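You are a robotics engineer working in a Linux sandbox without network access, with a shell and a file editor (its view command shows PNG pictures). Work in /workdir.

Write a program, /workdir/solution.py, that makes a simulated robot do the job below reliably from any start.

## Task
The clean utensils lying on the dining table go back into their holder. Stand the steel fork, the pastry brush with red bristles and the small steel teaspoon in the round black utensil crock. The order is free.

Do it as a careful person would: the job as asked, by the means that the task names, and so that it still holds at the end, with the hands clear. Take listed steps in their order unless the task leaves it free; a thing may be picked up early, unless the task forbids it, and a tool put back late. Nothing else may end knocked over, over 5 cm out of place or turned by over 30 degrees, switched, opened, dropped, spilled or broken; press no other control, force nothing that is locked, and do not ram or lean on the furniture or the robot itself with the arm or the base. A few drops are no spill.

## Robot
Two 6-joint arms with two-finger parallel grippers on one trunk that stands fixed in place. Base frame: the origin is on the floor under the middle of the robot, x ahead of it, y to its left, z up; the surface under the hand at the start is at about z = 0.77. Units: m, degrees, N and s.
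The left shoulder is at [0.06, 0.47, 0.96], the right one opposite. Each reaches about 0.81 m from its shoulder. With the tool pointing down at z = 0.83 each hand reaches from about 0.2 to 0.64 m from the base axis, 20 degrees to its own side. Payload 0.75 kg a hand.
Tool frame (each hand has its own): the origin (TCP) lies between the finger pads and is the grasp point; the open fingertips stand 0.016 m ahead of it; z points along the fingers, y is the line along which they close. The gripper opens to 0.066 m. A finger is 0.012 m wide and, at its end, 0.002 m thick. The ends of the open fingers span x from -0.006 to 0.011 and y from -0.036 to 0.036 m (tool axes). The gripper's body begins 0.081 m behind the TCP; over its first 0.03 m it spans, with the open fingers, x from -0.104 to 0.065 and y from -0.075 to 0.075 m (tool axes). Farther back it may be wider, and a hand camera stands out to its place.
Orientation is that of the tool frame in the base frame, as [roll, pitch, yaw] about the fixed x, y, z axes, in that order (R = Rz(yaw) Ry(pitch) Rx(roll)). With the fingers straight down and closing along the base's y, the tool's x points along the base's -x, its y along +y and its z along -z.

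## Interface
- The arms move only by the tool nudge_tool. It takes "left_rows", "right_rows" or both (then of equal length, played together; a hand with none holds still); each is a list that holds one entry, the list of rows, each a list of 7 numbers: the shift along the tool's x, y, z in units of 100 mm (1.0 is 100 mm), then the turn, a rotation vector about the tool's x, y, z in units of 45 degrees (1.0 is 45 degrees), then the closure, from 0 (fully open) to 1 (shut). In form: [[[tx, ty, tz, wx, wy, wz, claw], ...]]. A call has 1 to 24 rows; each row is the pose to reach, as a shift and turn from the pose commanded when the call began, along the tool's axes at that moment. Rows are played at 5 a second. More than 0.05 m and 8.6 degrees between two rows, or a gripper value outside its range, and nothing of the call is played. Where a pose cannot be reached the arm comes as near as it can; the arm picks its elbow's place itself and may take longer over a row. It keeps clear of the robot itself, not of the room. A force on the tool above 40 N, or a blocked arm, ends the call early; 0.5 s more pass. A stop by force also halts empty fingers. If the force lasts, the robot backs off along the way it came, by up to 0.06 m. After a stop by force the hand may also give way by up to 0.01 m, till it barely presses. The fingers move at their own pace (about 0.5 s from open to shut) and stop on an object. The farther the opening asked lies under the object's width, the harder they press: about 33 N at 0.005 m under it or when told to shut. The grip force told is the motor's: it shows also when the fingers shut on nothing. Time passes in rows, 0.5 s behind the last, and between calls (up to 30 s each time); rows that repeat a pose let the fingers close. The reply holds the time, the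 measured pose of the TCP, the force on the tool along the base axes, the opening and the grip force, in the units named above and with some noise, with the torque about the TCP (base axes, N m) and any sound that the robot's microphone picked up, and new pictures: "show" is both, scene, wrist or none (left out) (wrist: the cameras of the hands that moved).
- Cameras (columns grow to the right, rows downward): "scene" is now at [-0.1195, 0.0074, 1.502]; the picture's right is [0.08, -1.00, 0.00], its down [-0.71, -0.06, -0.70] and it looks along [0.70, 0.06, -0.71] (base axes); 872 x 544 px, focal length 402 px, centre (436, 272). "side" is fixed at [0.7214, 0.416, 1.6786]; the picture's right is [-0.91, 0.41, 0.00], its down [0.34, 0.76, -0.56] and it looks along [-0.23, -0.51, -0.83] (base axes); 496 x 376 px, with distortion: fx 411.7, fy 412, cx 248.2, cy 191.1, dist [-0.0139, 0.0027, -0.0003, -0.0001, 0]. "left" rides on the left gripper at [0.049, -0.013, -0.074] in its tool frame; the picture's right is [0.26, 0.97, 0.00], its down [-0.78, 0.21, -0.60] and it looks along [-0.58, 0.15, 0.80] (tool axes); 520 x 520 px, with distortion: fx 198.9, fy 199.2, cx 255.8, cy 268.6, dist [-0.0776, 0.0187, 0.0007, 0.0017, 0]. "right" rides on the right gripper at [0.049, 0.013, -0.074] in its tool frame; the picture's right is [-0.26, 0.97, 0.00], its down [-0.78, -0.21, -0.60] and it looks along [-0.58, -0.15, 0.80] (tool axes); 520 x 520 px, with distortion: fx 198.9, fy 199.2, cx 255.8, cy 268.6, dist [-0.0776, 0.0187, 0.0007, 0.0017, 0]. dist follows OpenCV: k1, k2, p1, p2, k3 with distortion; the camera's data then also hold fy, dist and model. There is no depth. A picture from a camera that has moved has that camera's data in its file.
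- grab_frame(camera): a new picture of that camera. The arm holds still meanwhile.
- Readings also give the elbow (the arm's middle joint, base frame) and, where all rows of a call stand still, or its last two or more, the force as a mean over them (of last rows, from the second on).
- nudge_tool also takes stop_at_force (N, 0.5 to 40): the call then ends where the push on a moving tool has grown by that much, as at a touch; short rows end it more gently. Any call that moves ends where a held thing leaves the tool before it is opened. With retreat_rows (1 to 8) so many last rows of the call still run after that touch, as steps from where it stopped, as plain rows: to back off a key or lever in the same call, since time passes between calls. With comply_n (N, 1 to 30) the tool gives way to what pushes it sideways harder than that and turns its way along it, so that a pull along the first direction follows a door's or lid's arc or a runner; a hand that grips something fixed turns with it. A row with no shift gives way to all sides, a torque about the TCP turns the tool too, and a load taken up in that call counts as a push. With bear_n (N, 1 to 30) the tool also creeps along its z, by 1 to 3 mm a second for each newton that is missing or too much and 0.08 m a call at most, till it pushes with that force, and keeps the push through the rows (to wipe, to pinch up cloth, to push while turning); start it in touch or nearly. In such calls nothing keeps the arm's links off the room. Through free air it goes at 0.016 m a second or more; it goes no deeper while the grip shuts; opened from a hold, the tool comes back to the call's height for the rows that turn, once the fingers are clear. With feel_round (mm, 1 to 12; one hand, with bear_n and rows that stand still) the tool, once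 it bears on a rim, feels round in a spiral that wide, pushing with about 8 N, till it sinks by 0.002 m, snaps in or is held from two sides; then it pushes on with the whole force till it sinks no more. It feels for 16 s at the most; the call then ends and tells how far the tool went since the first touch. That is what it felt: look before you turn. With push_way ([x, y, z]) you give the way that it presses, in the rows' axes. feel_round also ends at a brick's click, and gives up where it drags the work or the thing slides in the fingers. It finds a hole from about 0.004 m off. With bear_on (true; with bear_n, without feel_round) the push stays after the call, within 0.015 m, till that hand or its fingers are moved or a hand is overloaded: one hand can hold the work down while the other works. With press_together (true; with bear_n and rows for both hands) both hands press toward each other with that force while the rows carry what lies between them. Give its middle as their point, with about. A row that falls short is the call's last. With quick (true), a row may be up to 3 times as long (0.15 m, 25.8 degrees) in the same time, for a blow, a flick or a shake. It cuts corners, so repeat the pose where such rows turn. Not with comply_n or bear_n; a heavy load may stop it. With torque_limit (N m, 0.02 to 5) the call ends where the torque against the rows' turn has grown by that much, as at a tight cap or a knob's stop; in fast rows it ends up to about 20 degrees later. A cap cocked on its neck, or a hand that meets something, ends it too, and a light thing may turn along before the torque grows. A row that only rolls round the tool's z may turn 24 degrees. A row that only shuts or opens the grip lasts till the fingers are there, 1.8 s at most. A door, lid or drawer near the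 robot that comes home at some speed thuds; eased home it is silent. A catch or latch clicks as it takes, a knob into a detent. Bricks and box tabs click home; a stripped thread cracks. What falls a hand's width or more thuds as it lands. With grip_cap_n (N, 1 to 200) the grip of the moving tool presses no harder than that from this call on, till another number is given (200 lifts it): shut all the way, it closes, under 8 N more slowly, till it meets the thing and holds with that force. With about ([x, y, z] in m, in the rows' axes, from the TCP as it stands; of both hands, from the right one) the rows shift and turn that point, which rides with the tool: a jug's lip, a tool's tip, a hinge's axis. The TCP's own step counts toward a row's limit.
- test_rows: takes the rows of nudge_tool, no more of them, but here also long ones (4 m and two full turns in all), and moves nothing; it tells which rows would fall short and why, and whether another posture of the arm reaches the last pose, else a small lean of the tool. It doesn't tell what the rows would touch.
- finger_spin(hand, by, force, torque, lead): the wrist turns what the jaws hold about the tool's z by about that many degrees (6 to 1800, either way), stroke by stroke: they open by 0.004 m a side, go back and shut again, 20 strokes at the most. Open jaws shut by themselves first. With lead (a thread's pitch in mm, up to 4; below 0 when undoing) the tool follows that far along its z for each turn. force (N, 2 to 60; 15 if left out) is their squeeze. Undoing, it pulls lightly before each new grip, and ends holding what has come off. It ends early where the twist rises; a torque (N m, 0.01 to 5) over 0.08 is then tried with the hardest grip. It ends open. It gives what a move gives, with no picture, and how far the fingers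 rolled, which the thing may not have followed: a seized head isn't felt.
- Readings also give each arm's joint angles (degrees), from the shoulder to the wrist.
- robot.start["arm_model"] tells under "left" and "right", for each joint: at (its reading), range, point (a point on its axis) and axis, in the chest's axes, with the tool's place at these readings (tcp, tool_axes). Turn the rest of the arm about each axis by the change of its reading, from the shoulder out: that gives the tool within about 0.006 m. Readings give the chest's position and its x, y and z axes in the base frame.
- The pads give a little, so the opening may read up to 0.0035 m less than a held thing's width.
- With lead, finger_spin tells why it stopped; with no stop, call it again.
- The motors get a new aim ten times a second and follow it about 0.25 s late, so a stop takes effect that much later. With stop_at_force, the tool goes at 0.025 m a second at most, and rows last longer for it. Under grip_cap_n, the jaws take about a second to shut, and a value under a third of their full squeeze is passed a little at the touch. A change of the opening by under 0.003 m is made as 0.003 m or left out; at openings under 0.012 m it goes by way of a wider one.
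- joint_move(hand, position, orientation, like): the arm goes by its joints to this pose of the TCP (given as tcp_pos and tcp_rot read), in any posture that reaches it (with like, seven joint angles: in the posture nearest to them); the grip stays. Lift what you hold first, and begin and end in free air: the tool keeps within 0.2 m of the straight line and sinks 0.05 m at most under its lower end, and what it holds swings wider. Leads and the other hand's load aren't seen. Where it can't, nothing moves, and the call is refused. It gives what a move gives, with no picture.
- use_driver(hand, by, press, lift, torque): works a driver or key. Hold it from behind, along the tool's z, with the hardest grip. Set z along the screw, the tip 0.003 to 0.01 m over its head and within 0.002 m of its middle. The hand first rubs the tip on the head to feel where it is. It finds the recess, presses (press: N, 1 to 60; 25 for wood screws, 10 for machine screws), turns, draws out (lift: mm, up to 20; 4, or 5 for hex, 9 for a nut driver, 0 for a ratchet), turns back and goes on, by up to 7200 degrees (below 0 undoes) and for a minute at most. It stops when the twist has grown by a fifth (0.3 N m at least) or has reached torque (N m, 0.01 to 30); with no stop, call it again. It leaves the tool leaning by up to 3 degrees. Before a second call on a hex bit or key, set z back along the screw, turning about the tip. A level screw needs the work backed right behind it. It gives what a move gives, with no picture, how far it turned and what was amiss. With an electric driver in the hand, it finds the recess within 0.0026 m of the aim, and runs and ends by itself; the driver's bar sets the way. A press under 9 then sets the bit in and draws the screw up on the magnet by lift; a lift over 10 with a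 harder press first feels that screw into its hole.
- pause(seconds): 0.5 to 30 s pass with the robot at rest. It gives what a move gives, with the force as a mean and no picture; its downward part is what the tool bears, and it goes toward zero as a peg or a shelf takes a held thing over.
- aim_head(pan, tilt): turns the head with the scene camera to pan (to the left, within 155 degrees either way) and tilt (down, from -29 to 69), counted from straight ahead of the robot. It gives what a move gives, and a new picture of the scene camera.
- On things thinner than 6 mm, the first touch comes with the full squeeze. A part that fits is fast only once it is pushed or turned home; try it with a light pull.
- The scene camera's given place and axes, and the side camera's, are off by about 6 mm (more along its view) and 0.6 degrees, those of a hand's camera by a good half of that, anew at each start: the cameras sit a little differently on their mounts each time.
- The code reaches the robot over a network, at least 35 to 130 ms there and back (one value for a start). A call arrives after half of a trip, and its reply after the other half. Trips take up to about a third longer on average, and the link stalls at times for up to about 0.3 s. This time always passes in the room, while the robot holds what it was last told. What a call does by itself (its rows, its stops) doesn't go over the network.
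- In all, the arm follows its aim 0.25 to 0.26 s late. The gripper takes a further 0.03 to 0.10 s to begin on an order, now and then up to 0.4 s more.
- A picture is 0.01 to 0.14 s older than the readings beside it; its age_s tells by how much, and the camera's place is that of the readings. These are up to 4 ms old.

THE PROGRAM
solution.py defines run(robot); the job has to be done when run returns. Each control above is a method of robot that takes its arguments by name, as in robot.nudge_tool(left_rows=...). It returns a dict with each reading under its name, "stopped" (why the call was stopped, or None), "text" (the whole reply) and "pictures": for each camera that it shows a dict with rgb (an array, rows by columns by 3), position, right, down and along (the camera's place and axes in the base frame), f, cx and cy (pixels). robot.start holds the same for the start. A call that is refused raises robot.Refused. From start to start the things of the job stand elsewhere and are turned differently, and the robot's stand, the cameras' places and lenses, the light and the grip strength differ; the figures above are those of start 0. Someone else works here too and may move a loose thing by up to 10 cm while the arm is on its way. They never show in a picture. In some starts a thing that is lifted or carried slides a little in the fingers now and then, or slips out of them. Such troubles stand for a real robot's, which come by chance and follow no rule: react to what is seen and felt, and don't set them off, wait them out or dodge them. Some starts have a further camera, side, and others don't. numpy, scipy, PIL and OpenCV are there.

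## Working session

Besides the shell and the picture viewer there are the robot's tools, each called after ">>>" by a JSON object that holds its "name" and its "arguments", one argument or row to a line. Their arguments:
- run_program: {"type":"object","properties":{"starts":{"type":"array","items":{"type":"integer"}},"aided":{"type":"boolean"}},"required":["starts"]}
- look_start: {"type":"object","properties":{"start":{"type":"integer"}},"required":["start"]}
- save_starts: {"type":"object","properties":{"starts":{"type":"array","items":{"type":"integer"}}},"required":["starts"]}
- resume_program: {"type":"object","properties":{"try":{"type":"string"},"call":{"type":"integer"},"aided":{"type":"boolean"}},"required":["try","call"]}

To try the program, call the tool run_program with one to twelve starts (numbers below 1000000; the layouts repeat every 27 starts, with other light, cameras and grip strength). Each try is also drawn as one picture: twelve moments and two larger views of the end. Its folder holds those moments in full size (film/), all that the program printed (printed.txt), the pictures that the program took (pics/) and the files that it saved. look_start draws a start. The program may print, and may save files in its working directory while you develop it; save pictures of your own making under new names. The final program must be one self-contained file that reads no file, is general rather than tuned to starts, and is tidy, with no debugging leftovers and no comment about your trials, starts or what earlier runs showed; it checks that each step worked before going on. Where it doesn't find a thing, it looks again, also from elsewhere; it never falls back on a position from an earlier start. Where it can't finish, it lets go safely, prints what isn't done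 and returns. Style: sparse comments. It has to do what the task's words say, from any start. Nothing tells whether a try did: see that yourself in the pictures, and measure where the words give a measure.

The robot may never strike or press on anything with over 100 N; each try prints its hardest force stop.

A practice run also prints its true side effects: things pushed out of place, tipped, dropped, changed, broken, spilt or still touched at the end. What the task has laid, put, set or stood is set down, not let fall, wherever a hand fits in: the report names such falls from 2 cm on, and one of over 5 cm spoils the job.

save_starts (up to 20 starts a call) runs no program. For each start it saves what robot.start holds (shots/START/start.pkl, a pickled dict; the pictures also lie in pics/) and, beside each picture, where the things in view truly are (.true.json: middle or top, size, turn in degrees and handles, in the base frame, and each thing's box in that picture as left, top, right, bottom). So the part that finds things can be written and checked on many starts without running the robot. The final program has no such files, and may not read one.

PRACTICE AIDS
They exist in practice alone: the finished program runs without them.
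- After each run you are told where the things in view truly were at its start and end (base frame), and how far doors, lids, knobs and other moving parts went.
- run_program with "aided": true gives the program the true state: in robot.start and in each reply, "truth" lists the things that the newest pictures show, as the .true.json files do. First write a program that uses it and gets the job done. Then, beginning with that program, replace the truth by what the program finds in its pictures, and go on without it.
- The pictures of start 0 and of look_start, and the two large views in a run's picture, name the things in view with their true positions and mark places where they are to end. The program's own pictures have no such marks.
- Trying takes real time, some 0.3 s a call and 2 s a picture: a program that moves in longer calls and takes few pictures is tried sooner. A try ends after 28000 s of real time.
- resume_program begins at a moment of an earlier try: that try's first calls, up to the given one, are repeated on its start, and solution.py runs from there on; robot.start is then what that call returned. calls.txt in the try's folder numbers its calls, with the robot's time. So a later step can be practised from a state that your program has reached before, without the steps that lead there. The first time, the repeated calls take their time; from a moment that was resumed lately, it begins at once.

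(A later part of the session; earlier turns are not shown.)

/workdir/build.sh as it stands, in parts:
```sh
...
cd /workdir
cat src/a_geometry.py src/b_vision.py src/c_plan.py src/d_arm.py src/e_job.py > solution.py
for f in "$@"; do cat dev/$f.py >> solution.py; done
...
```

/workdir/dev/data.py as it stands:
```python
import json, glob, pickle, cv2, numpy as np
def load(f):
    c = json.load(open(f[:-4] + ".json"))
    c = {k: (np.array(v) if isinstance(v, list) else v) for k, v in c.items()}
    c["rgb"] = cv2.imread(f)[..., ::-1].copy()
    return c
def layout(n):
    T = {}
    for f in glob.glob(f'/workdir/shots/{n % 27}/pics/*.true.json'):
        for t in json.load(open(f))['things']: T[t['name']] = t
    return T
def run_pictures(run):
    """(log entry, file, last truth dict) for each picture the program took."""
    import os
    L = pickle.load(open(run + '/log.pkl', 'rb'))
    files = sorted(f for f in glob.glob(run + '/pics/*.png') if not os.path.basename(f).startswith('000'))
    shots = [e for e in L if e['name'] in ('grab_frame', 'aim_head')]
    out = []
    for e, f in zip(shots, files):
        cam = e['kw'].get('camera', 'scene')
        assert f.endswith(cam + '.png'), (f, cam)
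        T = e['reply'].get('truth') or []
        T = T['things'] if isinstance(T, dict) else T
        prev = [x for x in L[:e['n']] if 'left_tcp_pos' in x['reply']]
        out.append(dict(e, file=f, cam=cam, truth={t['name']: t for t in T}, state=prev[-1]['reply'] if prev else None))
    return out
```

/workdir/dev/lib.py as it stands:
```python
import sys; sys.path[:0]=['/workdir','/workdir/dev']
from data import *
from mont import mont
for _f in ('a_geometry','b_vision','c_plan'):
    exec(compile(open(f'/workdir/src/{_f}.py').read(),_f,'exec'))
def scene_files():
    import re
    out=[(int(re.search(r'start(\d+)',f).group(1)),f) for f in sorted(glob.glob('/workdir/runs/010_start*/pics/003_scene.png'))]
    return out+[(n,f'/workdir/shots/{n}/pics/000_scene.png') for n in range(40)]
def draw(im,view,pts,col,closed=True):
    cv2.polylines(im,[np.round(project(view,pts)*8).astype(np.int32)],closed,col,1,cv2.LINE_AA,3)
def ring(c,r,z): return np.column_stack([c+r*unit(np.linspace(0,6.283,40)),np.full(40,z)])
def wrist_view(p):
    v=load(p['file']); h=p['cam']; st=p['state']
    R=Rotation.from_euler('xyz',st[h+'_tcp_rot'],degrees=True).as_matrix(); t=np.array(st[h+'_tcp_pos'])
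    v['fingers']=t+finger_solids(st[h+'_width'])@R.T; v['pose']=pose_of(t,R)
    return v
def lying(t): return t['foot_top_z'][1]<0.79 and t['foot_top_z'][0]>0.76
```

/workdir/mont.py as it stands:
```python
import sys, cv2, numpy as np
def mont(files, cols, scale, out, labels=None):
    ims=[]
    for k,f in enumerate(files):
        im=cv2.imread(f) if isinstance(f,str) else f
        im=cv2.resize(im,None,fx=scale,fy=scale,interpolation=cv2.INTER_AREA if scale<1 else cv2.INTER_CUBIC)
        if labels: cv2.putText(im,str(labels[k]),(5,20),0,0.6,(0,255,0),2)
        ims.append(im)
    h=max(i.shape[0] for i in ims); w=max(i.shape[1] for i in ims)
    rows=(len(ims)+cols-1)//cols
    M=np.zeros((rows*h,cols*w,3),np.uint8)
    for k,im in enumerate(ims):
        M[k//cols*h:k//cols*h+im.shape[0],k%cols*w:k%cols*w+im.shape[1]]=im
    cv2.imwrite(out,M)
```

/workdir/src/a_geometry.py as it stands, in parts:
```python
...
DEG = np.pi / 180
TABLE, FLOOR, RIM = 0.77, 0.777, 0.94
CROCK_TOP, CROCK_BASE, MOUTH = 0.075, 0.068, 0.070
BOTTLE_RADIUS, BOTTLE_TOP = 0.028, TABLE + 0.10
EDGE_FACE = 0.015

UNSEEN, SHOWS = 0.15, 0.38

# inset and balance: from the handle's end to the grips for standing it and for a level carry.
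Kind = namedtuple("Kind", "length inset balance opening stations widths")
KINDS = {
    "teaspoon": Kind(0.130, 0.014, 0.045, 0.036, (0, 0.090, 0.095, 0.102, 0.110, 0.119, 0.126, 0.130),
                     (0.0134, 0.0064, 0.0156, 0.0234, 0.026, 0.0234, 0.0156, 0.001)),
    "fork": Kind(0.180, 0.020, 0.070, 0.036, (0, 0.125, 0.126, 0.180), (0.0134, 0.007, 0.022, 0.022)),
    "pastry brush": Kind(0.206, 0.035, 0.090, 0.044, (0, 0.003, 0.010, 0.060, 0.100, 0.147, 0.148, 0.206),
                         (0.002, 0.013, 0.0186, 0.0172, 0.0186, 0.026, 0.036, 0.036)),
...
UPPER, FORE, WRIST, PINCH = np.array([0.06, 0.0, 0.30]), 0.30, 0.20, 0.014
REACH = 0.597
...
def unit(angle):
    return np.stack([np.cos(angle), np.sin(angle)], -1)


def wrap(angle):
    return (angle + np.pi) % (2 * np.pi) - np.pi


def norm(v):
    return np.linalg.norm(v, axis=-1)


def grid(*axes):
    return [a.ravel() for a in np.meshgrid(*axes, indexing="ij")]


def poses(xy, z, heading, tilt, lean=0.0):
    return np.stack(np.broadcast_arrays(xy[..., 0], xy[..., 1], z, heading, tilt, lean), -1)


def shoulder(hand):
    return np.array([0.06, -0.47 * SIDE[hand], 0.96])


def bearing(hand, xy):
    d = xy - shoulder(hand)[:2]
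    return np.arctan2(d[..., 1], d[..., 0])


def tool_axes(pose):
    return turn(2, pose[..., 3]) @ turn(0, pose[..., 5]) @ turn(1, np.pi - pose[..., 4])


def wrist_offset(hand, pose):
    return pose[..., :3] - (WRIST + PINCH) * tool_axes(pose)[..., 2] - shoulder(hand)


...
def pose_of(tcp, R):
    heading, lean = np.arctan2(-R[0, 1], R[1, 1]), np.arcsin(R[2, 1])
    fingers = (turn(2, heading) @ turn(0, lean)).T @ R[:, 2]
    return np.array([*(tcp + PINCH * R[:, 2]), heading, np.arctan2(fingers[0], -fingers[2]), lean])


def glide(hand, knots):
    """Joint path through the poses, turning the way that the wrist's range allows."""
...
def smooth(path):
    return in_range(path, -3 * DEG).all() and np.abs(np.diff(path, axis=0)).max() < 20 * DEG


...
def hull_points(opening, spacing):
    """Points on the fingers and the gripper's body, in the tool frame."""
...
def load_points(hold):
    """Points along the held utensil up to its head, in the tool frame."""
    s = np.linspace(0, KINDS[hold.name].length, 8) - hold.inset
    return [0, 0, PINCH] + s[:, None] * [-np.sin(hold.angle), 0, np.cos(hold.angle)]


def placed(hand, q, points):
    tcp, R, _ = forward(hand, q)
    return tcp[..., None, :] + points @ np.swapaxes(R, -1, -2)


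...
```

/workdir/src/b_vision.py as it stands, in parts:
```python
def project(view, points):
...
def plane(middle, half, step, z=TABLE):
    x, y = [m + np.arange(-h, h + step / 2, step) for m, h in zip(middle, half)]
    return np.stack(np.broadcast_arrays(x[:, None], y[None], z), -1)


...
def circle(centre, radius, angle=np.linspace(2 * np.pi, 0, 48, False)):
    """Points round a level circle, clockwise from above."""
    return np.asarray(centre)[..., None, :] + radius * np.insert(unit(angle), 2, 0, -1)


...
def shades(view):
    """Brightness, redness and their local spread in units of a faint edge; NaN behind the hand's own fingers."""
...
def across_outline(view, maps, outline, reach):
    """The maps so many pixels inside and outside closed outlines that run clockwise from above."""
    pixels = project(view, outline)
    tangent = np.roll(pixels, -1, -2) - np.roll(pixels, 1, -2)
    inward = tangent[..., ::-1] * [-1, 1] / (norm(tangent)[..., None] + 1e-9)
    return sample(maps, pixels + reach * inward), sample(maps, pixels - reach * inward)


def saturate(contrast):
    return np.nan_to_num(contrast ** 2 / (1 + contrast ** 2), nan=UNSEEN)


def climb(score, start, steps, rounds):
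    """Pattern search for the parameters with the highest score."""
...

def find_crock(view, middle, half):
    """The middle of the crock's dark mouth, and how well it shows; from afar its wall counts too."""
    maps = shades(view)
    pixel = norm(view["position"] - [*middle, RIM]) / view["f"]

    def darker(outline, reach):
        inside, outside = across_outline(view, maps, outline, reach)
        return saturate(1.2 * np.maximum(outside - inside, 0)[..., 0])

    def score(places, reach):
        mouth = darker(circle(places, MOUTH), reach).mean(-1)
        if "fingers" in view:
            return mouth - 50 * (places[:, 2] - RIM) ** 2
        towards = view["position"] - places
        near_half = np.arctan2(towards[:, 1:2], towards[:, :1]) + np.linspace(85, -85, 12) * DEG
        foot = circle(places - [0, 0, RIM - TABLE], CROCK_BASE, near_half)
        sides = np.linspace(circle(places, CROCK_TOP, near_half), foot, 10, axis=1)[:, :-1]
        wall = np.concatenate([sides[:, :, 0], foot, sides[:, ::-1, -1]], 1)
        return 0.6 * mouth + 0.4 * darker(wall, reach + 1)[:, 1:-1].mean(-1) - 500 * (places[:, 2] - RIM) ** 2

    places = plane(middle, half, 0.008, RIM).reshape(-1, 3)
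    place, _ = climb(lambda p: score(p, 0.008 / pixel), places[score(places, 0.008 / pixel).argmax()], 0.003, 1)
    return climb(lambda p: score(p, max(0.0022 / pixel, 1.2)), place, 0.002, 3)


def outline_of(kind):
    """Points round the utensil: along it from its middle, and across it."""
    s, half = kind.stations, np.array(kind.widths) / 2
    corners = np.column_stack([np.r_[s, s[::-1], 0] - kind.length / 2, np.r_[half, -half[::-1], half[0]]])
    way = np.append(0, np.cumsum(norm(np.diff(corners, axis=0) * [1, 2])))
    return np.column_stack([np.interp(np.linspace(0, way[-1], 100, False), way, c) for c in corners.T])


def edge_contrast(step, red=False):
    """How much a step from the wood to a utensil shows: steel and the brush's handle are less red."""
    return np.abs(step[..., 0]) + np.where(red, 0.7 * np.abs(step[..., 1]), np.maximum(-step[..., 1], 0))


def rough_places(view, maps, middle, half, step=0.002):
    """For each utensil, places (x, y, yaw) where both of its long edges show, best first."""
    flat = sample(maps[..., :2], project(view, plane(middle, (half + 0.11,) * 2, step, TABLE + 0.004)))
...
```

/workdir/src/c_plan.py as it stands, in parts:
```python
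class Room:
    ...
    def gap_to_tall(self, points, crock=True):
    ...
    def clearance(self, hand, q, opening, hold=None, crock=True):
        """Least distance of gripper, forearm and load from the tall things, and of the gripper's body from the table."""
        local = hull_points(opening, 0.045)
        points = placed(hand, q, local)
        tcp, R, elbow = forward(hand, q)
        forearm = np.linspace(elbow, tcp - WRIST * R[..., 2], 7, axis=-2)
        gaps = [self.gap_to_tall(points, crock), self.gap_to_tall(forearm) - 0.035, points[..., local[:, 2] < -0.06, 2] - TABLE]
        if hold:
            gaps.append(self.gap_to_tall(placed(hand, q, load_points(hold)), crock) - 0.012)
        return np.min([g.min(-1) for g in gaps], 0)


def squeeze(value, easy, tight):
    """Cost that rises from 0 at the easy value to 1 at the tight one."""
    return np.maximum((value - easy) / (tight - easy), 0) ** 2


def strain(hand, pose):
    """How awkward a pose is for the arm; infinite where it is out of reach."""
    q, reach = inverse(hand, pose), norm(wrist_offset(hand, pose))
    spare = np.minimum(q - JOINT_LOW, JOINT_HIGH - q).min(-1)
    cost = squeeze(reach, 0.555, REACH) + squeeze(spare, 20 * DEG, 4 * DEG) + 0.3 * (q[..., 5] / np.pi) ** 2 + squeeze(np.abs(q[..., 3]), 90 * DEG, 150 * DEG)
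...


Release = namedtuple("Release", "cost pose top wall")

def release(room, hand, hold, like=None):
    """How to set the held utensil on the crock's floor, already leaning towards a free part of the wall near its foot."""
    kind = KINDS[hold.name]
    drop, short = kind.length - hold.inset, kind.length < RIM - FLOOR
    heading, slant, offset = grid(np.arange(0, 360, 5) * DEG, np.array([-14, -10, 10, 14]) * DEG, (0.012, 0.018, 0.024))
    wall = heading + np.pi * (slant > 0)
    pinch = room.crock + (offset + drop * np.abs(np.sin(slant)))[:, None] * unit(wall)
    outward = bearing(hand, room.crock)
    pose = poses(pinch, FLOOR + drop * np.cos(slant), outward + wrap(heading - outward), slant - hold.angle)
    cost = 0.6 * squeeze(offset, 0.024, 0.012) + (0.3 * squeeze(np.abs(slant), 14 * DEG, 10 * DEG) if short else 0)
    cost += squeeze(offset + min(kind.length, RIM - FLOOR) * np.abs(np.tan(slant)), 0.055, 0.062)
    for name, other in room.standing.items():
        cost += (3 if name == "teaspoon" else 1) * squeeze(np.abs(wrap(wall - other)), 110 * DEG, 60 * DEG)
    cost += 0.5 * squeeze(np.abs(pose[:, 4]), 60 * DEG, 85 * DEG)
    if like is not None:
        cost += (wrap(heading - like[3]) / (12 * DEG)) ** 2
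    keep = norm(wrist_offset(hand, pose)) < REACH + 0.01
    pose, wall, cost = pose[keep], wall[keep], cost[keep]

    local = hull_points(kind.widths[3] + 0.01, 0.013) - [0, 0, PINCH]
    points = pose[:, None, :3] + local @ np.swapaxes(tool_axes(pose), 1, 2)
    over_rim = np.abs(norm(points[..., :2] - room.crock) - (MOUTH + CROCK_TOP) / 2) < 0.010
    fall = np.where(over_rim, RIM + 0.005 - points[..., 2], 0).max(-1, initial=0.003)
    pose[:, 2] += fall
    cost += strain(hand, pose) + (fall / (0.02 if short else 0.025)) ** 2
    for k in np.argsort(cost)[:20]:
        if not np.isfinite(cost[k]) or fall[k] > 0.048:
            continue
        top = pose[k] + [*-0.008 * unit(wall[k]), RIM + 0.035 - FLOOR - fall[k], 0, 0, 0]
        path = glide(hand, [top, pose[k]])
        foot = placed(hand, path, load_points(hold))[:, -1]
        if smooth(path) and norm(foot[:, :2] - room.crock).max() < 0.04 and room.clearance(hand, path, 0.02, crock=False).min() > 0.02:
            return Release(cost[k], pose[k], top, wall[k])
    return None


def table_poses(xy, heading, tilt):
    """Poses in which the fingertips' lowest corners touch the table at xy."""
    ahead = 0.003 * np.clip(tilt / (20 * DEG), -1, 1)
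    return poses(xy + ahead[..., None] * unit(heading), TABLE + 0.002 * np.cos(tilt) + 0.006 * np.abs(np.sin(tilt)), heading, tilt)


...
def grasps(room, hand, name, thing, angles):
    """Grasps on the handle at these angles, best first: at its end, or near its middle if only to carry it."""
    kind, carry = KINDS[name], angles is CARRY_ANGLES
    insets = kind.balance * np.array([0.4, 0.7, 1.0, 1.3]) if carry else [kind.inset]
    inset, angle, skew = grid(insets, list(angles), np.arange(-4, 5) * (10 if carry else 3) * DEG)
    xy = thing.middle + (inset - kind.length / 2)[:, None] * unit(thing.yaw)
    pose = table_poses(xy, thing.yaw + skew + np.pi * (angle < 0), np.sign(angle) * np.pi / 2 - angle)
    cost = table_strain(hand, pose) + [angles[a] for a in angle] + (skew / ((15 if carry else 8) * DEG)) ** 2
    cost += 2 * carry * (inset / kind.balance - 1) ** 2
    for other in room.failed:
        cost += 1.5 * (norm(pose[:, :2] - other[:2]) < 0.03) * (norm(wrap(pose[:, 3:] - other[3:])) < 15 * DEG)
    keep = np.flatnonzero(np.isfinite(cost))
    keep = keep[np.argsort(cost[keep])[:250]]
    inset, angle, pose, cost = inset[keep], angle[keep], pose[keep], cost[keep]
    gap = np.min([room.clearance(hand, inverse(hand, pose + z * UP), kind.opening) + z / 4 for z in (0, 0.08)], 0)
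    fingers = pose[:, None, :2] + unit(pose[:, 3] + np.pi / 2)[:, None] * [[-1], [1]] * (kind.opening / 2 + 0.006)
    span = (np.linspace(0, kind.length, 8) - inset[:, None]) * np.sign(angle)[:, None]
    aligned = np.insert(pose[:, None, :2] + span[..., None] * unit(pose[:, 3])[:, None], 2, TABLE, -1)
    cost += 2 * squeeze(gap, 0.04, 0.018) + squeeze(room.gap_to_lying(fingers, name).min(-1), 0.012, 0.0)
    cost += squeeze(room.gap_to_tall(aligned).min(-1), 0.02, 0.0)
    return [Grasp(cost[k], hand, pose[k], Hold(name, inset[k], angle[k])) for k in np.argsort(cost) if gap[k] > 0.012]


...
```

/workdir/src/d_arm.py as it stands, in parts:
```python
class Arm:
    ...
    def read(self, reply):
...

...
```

```bash
cd /workdir && cat > dev/held.py <<'EOF'
"""planned vs true slant / foot at release"""
import sys,pickle
exec(open('/workdir/dev/lib.py').read())
for r in sys.argv[1:]:
    L=pickle.load(open(r+'/log.pkl','rb')); rel=None; crock=None; st=None; est=None; sc=None
    for e in L:
        T=e['reply'].get('truth') or []; T=T['things'] if isinstance(T,dict) else T; T={t['name']:t for t in T}
        if 'utensil crock' in T: crock=np.array(T['utensil crock']['centre'][:2])
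        d=e.get('data',{})
        if 'survey' in d: sc=d['survey'][0]
        if 'crock' in d: est=d['crock']
        if 'release' in d: rel,hold=d['release']
        if 'right_tcp_pos' in e['reply']: st=e['reply']
        if e['where'].endswith('stand>look') and rel is not None and e['name']=='grab_frame':
            h=e['kw']['camera']; n=hold['name']
            if n not in T: print(r[-8:],n,'not in truth'); rel=None; continue
            t=T[n]; p=pose_of(np.array(st[h+'_tcp_pos']),Rotation.from_euler('xyz',st[h+'_tcp_rot'],degrees=True).as_matrix())
            s=p[4]+hold['angle']; K=KINDS[n]
            mid=p[:2]+unit(p[3])*np.sin(s)*(K.length/2-hold['inset'])
            u=unit(rel['wall']); v=np.array([-u[1],u[0]])
            c=est[0][:2] if est[1]>0.3 else sc
            a=mid-c; b=np.array(t['centre'][:2])-crock
            print(r[-8:],n[:2],'b%4.0f slant %4.0f true(sign by b) %4.0f'%(hold['angle']/DEG,s/DEG,np.sign(hold['angle'])*(90-t['tilt'])),'mid plan %.3f true %.3f lat %.3f'%(a@u,b@u,b@v),'foot z plan %.3f true %.3f'%(p[2]-np.cos(s)*(K.length-hold['inset']),t['foot_top_z'][0]),'crock s%.2f z%.3f'%(est[1],est[0][2]),'wrist-true',np.round((est[0][:2]-crock)*1000),'scene-true',np.round((sc-crock)*1000))
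            rel=None
EOF
python3 dev/held.py runs/014_*; cat runs/014_start135/trace.txt | grep "# survey" | head -1; python3 -c "
exec(open('/workdir/dev/lib.py').read())
for n in range(27):
    T=layout(n); c=np.array(T['utensil crock']['centre'][:2]); print(n,np.round(c,3),'r %.3f %.3f'%(norm(c-shoulder('right')[:2]),norm(c-shoulder('left')[:2])), [ (k[:6],v['centre'][:2]) for k,v in T.items() if k not in KINDS and k!='utensil crock'])
"
```

```text
start135 fo b -65 slant   10 true(sign by b)   10 mid plan 0.040 true 0.039 lat 0.000 foot z plan 0.797 true 0.792 crock s0.50 z0.946 wrist-true [ 1. 10.] scene-true [18. -4.]
start135 pa b -65 slant   10 true(sign by b)   10 mid plan 0.041 true 0.032 lat 0.017 foot z plan 0.785 true 0.781 crock s0.41 z0.948 wrist-true [ 18. -25.] scene-true [17. -4.]
start136 te b  60 slant   10 true(sign by b)   -6 mid plan 0.022 true 0.030 lat 0.001 foot z plan 0.798 true 0.804 crock s0.39 z0.937 wrist-true [ 1. -5.] scene-true [-0.  2.]
start136 fo b -60 slant   10 true(sign by b)    4 mid plan 0.040 true 0.047 lat 0.001 foot z plan 0.795 true 0.787 crock s0.73 z0.947 wrist-true [ 3. -7.] scene-true [0. 2.]
start136 pa b  65 slant  -10 true(sign by b)  -23 mid plan 0.043 true 0.026 lat 0.001 foot z plan 0.786 true 0.806 crock s0.31 z0.938 wrist-true [2. 8.] scene-true [-1.  2.]
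start138 te b  60 slant   10 true(sign by b)    9 mid plan 0.024 true 0.025 lat 0.013 foot z plan 0.799 true 0.792 crock s0.22 z0.930 wrist-true [ 9. -9.] scene-true [-9. -7.]
start138 fo b -65 slant  -10 true(sign by b)    1 mid plan 0.040 true 0.055 lat 0.003 foot z plan 0.785 true 0.792 crock s0.49 z0.934 wrist-true [ 4. -8.] scene-true [-10.  -7.]
start138 pa b  65 slant  -10 true(sign by b)   -7 mid plan 0.042 true 0.025 lat -0.003 foot z plan 0.792 true 0.793 crock s0.33 z0.943 wrist-true [21.  5.] scene-true [-10.  -7.]
start145 te b  60 slant   10 true(sign by b)    8 mid plan 0.024 true 0.036 lat 0.002 foot z plan 0.797 true 0.799 crock s0.28 z0.936 wrist-true [ 1. -2.] scene-true [ 5. -8.]
start145 fo b -75 slant  -14 true(sign by b)   -1 mid plan 0.039 true 0.057 lat -0.006 foot z plan 0.802 true 0.794 crock s0.40 z0.941 wrist-true [17. 10.] scene-true [ 5. -8.]
start145 pa b  59 slant  -10 true(sign by b)  -17 mid plan 0.044 true 0.035 lat -0.002 foot z plan 0.785 true 0.800 crock s0.33 z0.935 wrist-true [ 4. -5.] scene-true [ 5. -8.]
# survey [ 0.767  -0.1835] {te(0.560 0.197 y177 s0.57) fo(0.596 -0.173 y-91 s0.50) pa(0.497 0.028 y8 s0.64)}
0 [ 0.749 -0.179] r 0.748 0.947 []
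1 [ 0.695 -0.258] r 0.669 0.966 []
2 [ 0.772 -0.229] r 0.752 0.998 []
3 [ 0.647 -0.264] r 0.622 0.940 []
4 [ 0.609 -0.21 ] r 0.607 0.874 []
5 [ 0.595 -0.196] r 0.601 0.854 []
6 [ 0.723 -0.258] r 0.696 0.985 []
7 [ 0.617 -0.31 ] r 0.580 0.958 []
8 [ 0.69  -0.077] r 0.743 0.834 []
9 [ 0.696 -0.192] r 0.694 0.918 []
10 [ 0.529 -0.232] r 0.526 0.844 []
11 [ 0.457 -0.147] r 0.512 0.734 []
12 [ 0.613 -0.056] r 0.691 0.763 []
13 [ 0.594 -0.265] r 0.572 0.909 []
14 [ 0.587 -0.323] r 0.547 0.952 []
15 [ 0.516 -0.356] r 0.470 0.944 []
16 [ 0.741 -0.221] r 0.725 0.970 []
17 [ 0.657 -0.135] r 0.685 0.850 []
18 [ 0.572 -0.061] r 0.655 0.738 []
19 [ 0.57  -0.283] r 0.543 0.909 []
20 [ 0.583 -0.156] r 0.610 0.816 []
21 [ 0.719 -0.249] r 0.695 0.975 []
22 [ 0.49  -0.186] r 0.515 0.784 []
23 [ 0.744 -0.285] r 0.709 1.019 []
24 [ 0.712 -0.169] r 0.718 0.913 []
25 [ 0.557 -0.378] r 0.505 0.983 []
26 [ 0.549 -0.212] r 0.553 0.839 []
```

```bash
cd /workdir && cat > tmp/c1.py <<'EOF'
exec(open('/workdir/dev/lib.py').read())
rows=[]
for r,k in (('136',0),('138',0),('145',0),('138',1),('136',2)):
    P=run_pictures('/workdir/runs/014_start'+r)
    idx=[i for i,p in enumerate(P) if p['cam']=='scene' and p['name']=='grab_frame'][k]
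    row=[]
    for p in P[idx:idx+4]:
        if p['cam']=='scene':
            v=load(p['file']); im=v['rgb'].copy(); c=np.array(p['truth']['utensil crock']['centre'][:2]); u=project(v,np.array([*c,0.97])).astype(int)
            im=im[max(u[1]-130,0):,u[0]-130:][:260,:260]; im=cv2.resize(im,(260,260))
        else:
            v=wrist_view(p); im=v['rgb'].copy()
            if 'crock' in p.get('data',{}): draw(im,v,circle(p['data']['crock'][0],MOUTH),(0,255,0))
            im=cv2.resize(im,(260,260),interpolation=cv2.INTER_AREA)
        row.append(im)
    rows.append(np.hstack(row))
cv2.imwrite('tmp/m.png',np.vstack(rows)[...,::-1])
EOF
python3 tmp/c1.py
```

```text
(no output)
```

View /workdir/tmp/m.png

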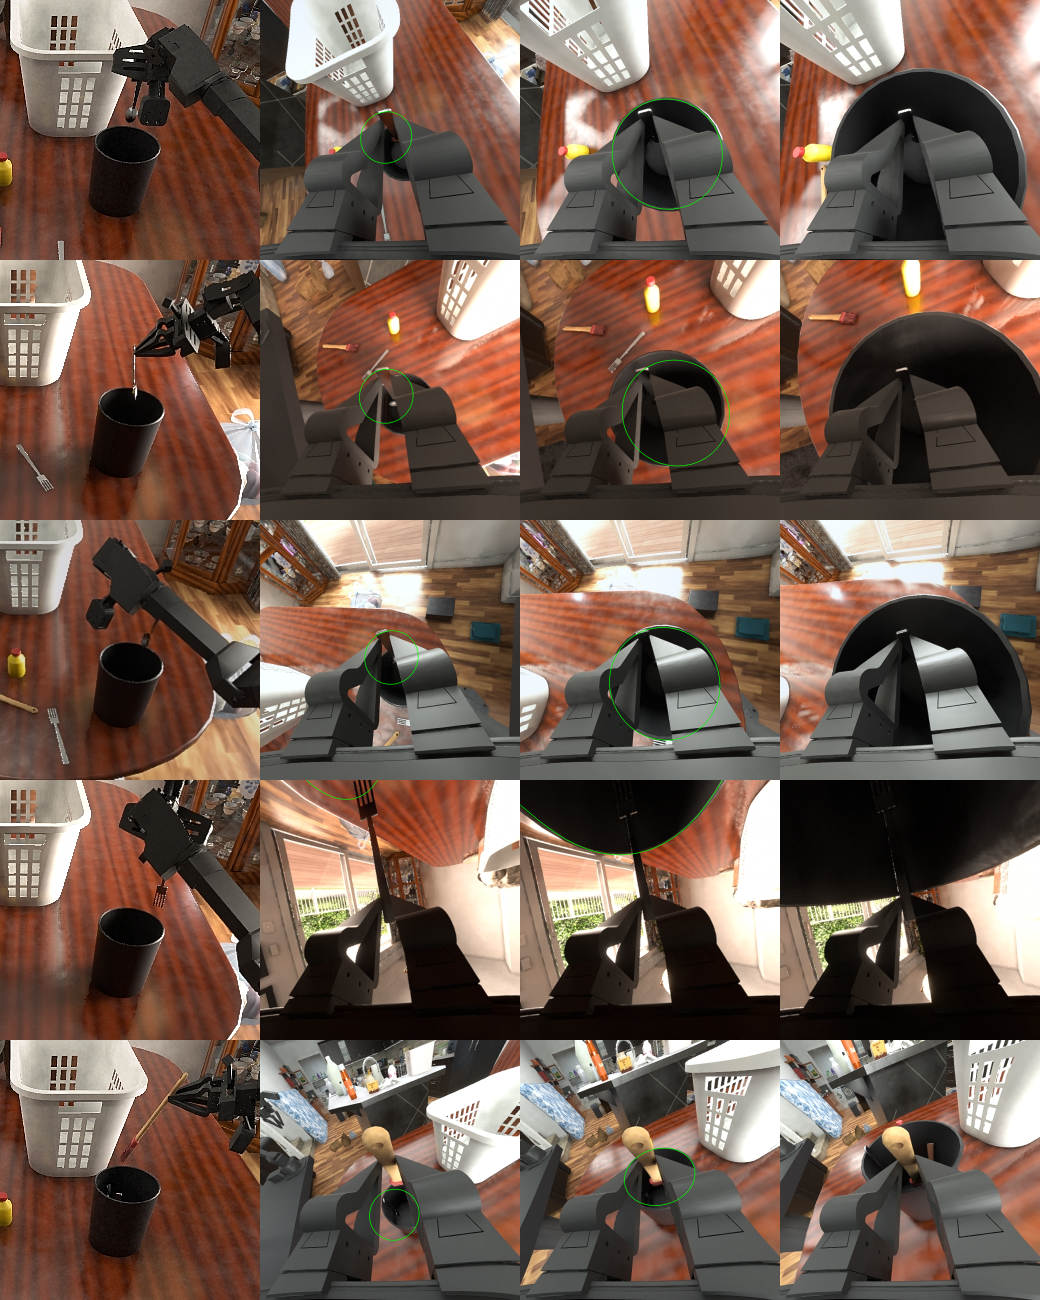

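```bash
cd /workdir && python3 - <<'EOF'
import re
s=open('src/b_vision.py').read()
a=s.index('def find_crock'); b=s.index('def outline_of')
new='''def find_crock(view, middle, half):
    """The middle of the dark crock as seen from afar, and how well it shows."""
    maps = shades(view)
    pixel = norm(view["position"] - [*middle, RIM]) / view["f"]

    def darker(outline, reach):
        inside, outside = across_outline(view, maps, outline, reach)
        return saturate(1.2 * np.maximum(outside - inside, 0)[..., 0])

    def score(places, reach):
        towards = view["position"] - places
        near_half = np.arctan2(towards[:, 1:2], towards[:, :1]) + np.linspace(85, -85, 12) * DEG
        foot = circle(places - [0, 0, RIM - TABLE], CROCK_BASE, near_half)
        sides = np.linspace(circle(places, CROCK_TOP, near_half), foot, 10, axis=1)[:, :-1]
        wall = darker(np.concatenate([sides[:, :, 0], foot, sides[:, ::-1, -1]], 1), reach + 1)[:, 1:-1]
        return 0.6 * darker(circle(places, MOUTH), reach).mean(-1) + 0.4 * wall.mean(-1) - 500 * (places[:, 2] - RIM) ** 2

    places = plane(middle, half, 0.008, RIM).reshape(-1, 3)
    place, _ = climb(lambda p: score(p, 0.008 / pixel), places[score(places, 0.008 / pixel).argmax()], 0.003, 1)
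    place, best = climb(lambda p: score(p, max(0.0022 / pixel, 1.2)), place, 0.002, 3)
    return place[:2], best


def find_rim(view, guess):
    """The middle of the crock's rim as the hand's camera sees it from close by, or None if too little of it shows."""
    maps = shades(view)

    def edge(places, reach):
        rim = circle(places, CROCK_TOP, np.linspace(2 * np.pi, 0, 72, False))
        inside, outside = across_outline(view, maps, rim, reach)
        far_side = np.sum((view["position"] - rim) * (rim - places[:, None]), -1) < 0
        contrast = np.where(far_side, np.maximum(outside - inside, 0)[..., :2].sum(-1), np.nan)
        return contrast ** 2 / (1 + contrast ** 2)

    def score(places, reach):
        return np.nan_to_num(edge(places, reach), nan=0.4).mean(-1) - norm((places - [*guess, RIM]) * [3, 3, 10]) ** 2

    places = np.vstack([plane(guess, (0.036, 0.036), 0.004, RIM + dz).reshape(-1, 3) for dz in (-0.008, 0, 0.008)])
    fits = [climb(lambda p: score(p, 6) + score(p, 2.5), place, 0.002, 3) for place in places[np.argsort(-score(places, 8))[:6]]]
    place = max(fits, key=lambda fit: fit[1])[0]
    shown = edge(place[None], 3)
    print("rim", np.isfinite(shown).sum(), np.round(np.nanmean(shown), 2), end=" ")
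    return place if np.nansum(shown) > 9 and np.nanmean(shown) > 0.55 else None


'''
open('src/b_vision.py','w').write(s[:a]+new+s[b:])
EOF
cat > tmp/c2.py <<'EOF'
exec(open('/workdir/dev/lib.py').read())
tiles=[]
for r in ('135','136','138','145'):
    P=run_pictures('/workdir/runs/014_start'+r)
    for idx in [i for i,p in enumerate(P) if p['cam']=='scene' and p['name']=='grab_frame']:
        sc=[p for p in P[:idx] if 'survey' in p.get('data',{})][-1]['data']['survey'][0]
        c,s=find_crock(load(P[idx]['file']),sc,(0.12,0.12)); print(r,'scene again',np.round((c-sc)*1000,1),'%.2f'%s,end=' | ')
        for p in P[idx+2:idx+4]:
            v=wrist_view(p); im=v['rgb'].copy()
            m=find_rim(v,sc); tr=np.array([*layout(int(r))['utensil crock']['centre'][:2],RIM])
            if m is not None: draw(im,v,circle(m,CROCK_TOP),(0,255,0)); print(np.round((m-tr)*1000),end=' | ')
            else: print('None',end=' | ')
            tiles.append(cv2.resize(im,(215,215),interpolation=cv2.INTER_AREA))
        print()
while len(tiles)%6: tiles.append(tiles[0]*0)
cv2.imwrite('tmp/m.png',np.vstack([np.hstack(tiles[i:i+6]) for i in range(0,len(tiles),6)])[...,::-1])
EOF
python3 tmp/c2.py
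```

```text
135 scene again [-1.  0.] 0.60 | rim 45 0.44 None | rim 48 0.17 None | 
135 scene again [ 0.  -0.5] 0.56 | rim 47 0.63 [ 18. -20.   7.] | rim 53 0.22 None | 
136 scene again [1. 0.] 0.68 | rim 24 0.88 [-3. -4. -4.] | rim 40 0.76 [ 2. -6. -8.] | 
136 scene again [0.5 0. ] 0.52 | rim 46 0.77 [ 10. -15.   3.] | rim 30 0.54 None | 
136 scene again [1. 0.] 0.67 | rim 20 0.68 [ 0.  1. -1.] | rim 49 0.87 [ 3. 16. -4.] | 
138 scene again [0.5 0. ] 0.65 | rim 30 0.9 [-0.  6. -4.] | rim 37 0.88 [ 2.  2. -2.] | 
138 scene again [0. 0.] 0.67 | rim 34 0.87 [ 2. -6. -7.] | rim 25 0.77 [ 7. -1. -6.] | 
138 scene again [0. 0.] 0.64 | rim 33 0.72 [16.  4.  4.] | rim 48 0.74 [15. -0.  4.] | 
145 scene again [ 0.5 -0.5] 0.71 | rim 17 0.91 [ 2. -1. -5.] | rim 33 0.75 [  7.  -4. -13.] | 
145 scene again [0.5 0. ] 0.71 | rim 34 0.82 [17.  9. -1.] | rim 24 0.51 None | 
145 scene again [ 0.5 -0.5] 0.57 | rim 26 0.67 [ 5. -6. -6.] | rim 49 0.9 [  9.  -4. -10.] | 
```

View /workdir/tmp/m.png

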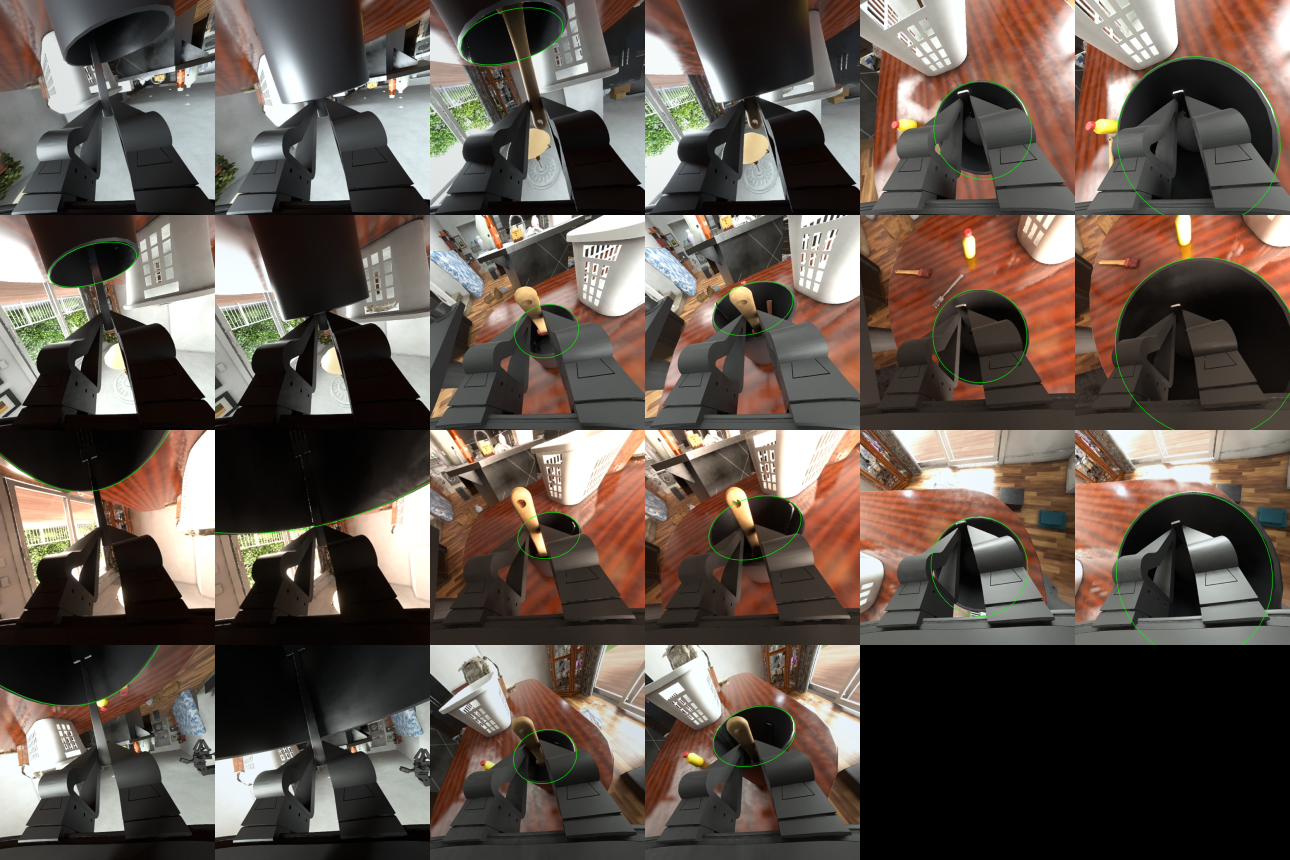

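```bash
cd /workdir && cp -r src old/src2 && python3 - <<'EOF'
s=open('src/a_geometry.py').read()
s=s.replace('''# inset and balance: from the handle's end to the grips for standing it and for a level carry.
Kind = namedtuple("Kind", "length inset balance opening stations widths")''','''# inset, balance: from the handle's end to the grips for standing it and for a level carry;
# droop: how far its head sinks when it is lifted by the handle's end.
Kind = namedtuple("Kind", "length inset balance droop opening stations widths")''')
s=s.replace("0.014, 0.045, 0.036,","0.014, 0.045, 2 * DEG, 0.036,").replace("0.020, 0.070, 0.036,","0.020, 0.070, 6 * DEG, 0.036,").replace("0.035, 0.090, 0.044,","0.035, 0.090, 5 * DEG, 0.044,")
s=s.replace("EDGE_FACE = 0.015\n","EDGE_FACE = 0.015\nTRUNK_FRONT, TRUNK_TOP = 0.135, 0.90\n")
open('src/a_geometry.py','w').write(s)

s=open('src/b_vision.py').read()
s=s.replace('''    def edge(places, reach):
        rim = circle(places, CROCK_TOP, np''','''    def edge(places, radius, reach):
        rim = circle(places, radius, np''')
s=s.replace('''        return np.nan_to_num(edge(places, reach), nan=0.4).mean(-1) - norm((places - [*guess, RIM]) * [3, 3, 10]) ** 2''','''        edges = np.nan_to_num([edge(places, CROCK_TOP, reach), 0.3 * edge(places, MOUTH, 2)], nan=0.4)
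        return edges.sum(0).mean(-1) - norm((places - [*guess, RIM]) * [3, 3, 10]) ** 2''')
s=s.replace('''np.nan_to_num([edge(places, CROCK_TOP, reach), 0.3 * edge(places, MOUTH, 2)], nan=0.4)
        return edges.sum(0).mean(-1)''','''np.nan_to_num([edge(places, CROCK_TOP, reach), edge(places, MOUTH, 2)], nan=0.4).mean(-1)
        return edges[0] + 0.3 * edges[1]''')
s=s.replace("edge(place[None], 3)","edge(place[None], CROCK_TOP, 3)")
open('src/b_vision.py','w').write(s)

s=open('src/c_plan.py').read()
s=s.replace('''        gaps = [self.gap_to_tall(points, crock), self.gap_to_tall(forearm) - 0.035, points[..., local[:, 2] < -0.06, 2] - TABLE]
''','''        gaps = [self.gap_to_tall(points, crock), self.gap_to_tall(forearm) - 0.035, points[..., local[:, 2] < -0.06, 2] - TABLE,
                np.maximum(points[..., 0] - TRUNK_FRONT, points[..., 2] - TRUNK_TOP - 0.03)]
''')
s=s.replace('''from the tall things, and of the gripper's body from the table."""''','''from the tall things, the table and the trunk."""''')
a=s.index('def release'); b=s.index('def table_poses')
s=s[:a]+'''def release(room, hand, hold, like=None):
    """How to set the held utensil on the crock's floor, already leaning towards a free part of the wall near its foot."""
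    kind = KINDS[hold.name]
    drop, short = kind.length - hold.inset, kind.length < RIM - FLOOR
    angle = hold.angle - np.sign(hold.angle) * kind.droop
    heading, side, slant, offset = grid(np.arange(0, 360, 7.5) * DEG, np.arange(0, 360, 45) * DEG,
                                        np.array([12, 16] if short else [10, 13]) * DEG, (0.012, 0.020))
    wall, outward = heading + side + np.pi, bearing(hand, room.crock)
    pose = poses(room.crock + (offset + drop * np.sin(slant))[:, None] * unit(wall), FLOOR + drop * np.cos(slant),
                 outward + wrap(heading - outward), slant * np.cos(side) - angle, slant * np.sin(side))
    cost = 0.6 * (offset < 0.02) + 0.8 * np.sin(side) ** 2 + 0.5 * squeeze(np.abs(pose[:, 4]), 60 * DEG, 85 * DEG)
    cost += (1.2 if short else 0.3) * (slant < slant.max())
    for name, other in room.standing.items():
        cost += (3 if name == "teaspoon" else 1) * squeeze(np.abs(wrap(wall - other)), 110 * DEG, 60 * DEG)
    if like is not None:
        cost += (norm(wrap(pose[:, 3:] - like[3:])) / (15 * DEG)) ** 2
    keep = norm(wrist_offset(hand, pose)) < REACH + 0.01
    pose, wall, cost = pose[keep], wall[keep], cost[keep]

    local = hull_points(kind.widths[3] + 0.01, 0.013) - [0, 0, PINCH]
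    points = pose[:, None, :3] + local[local[:, 2] > -0.155] @ np.swapaxes(tool_axes(pose), 1, 2)
    over_rim = np.abs(norm(points[..., :2] - room.crock) - (MOUTH + CROCK_TOP) / 2) < 0.010
    fall = np.where(over_rim, RIM + 0.005 - points[..., 2], 0).max(-1, initial=0.003)
    pose[:, 2] += fall
    cost += strain(hand, pose) + (fall / 0.026) ** 2 + squeeze(fall, 0.04, 0.05)
    for k in np.argsort(cost)[:20]:
        if not np.isfinite(cost[k]) or fall[k] > 0.06:
            continue
        top = pose[k] + [*-0.008 * unit(wall[k]), RIM + 0.035 - FLOOR - fall[k], 0, 0, 0]
        path = glide(hand, [top, pose[k]])
        foot = placed(hand, path, load_points(hold._replace(angle=angle)))[:, -1]
        if smooth(path) and norm(foot[:, :2] - room.crock).max() < 0.04 and room.clearance(hand, path, 0.02, crock=False).min() > 0.02:
            return Release(cost[k], pose[k], top, wall[k])
    return None


'''+s[b:]
s=s.replace("kind.balance * np.array([0.4, 0.7, 1.0, 1.3]) if carry","kind.balance * np.array([0.3, 0.65, 1.0, 1.35, 1.7, 2.1]) if carry")
s=s.replace("cost += 2 * carry * (inset / kind.balance - 1) ** 2","cost += 2 * carry * (inset / kind.balance - 1) ** 2 + 2 * squeeze(room.inside(xy), 0.025, 0.0)")
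open('src/c_plan.py','w').write(s)
EOF
cat tmp/p2.py; python3 tmp/c2.py | sed 's/scene again[^|]*|//'
```

```text
exec(open('/workdir/dev/lib.py').read())
import time
rooms=pickle.load(open('/workdir/dev/rooms.pkl','rb'))
def mk(n):
    r=rooms[n]; T=layout(n)
    room=Room(r[0] if not isinstance(r,dict) else r['outline']); room.bottle=r[1] if not isinstance(r,dict) else r['bottle']
    room.crock=np.array(T['utensil crock']['centre'][:2])
    room.lying={k:Lying(np.array(T[k]['centre'][:2]),T[k]['yaw']*DEG,1) for k in KINDS}
    return room
if __name__=='__main__':
  for n in map(int,sys.argv[1:]):
    room=mk(n); print('== %d r %.3f'%(n,norm(room.crock-shoulder('right')[:2])))
    for name in KINDS:
        s='  %s '%name[:2]
        for _ in range(4):
            t0=time.time(); p=plan(room,name)
            if p is None: s+='NO PLAN'; break
            g=p.grasp; th=room.lying[name]
            s+='[%.1fs %s c%.1f/%.1f t%.0f b%.0f sk%.0f in%.0f'%(time.time()-t0,g.hand[0],p.cost,g.cost,g.pose[4]/DEG,g.hold.angle/DEG,wrap(g.pose[3]-th.yaw+np.pi*(g.hold.angle<0))/DEG,g.hold.inset*1000)
            park=np.array([0.27,-0.45*SIDE[g.hand],1.12,0,0,0])
            try:
                route(room,g.hand,park,g.pose+0.09*UP,0.066)
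                if p.taker:
                    c,pose=staging(room,g,p.taker,p.angles); yaw=pose[3]+np.pi*(g.hold.angle<0)
                    route(room,g.hand,g.pose+0.035*UP,pose+0.035*UP,0.012,g.hold)
                    room.lying[name]=Lying(pose[:2]+(KINDS[name].length/2-g.hold.inset)*unit(yaw),yaw,1); s+=' ->(%.2f %.2f %.0f)] '%(*room.lying[name].middle,wrap(yaw)/DEG)
                else:
                    r=release(room,g.hand,g.hold); q=inverse(g.hand,r.pose); foot=placed(g.hand,q,load_points(g.hold))[-1]
                    t0=time.time(); path=route(room,g.hand,g.pose+0.04*UP,r.top,0.012,g.hold)
                    s+='] rel c%.1f wall%.0f th%.0f lam%.0f off%.0f fall%.0f reach%.3f q%s %.1fs'%(r.cost,wrap(r.wall-bearing(g.hand,room.crock))/DEG,r.pose[4]/DEG,(r.pose[4]+g.hold.angle)/DEG,norm(foot[:2]-room.crock)*1000,(foot[2]-FLOOR)*1000,norm(wrist_offset(g.hand,r.pose)),np.round(q[3:]/DEG).astype(int),time.time()-t0)
                    room.standing[name]=r.wall; del room.lying[name]
                    route(room,g.hand,r.top,park,0.03)
                    break
            except Trouble as e: s+=' TROUBLE %s'%e; break
        print(s,flush=True)
135  rim 45 0.43 None | rim 49 0.21 None | 
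135  rim 46 0.63 [ 26. -28.   6.] | rim 51 0.22 None | 
136  rim 26 0.87 [ 0. -5. -6.] | rim 40 0.75 [ 3. -5. -7.] | 
136  rim 46 0.74 [ 15. -24.   2.] | rim 31 0.5 None | 
136  rim 22 0.62 [ 2.  6. -2.] | rim 49 0.83 [ 1.  7. -1.] | 
138  rim 30 0.9 [ 0.  5. -2.] | rim 36 0.86 [ 1.  1. -1.] | 
138  rim 34 0.85 [ 2. -6. -7.] | rim 26 0.73 [ 9. -1. -6.] | 
138  rim 34 0.72 [13.  4.  7.] | rim 49 0.69 [16.  2.  5.] | 
145  rim 18 0.89 [ 1. -1. -4.] | rim 34 0.71 [  4.  -5. -10.] | 
145  rim 34 0.76 [20.  9.  0.] | rim 19 0.53 None | 
145  rim 27 0.67 [ 4. -5. -5.] | rim 49 0.88 [10. -5. -8.] | 
```

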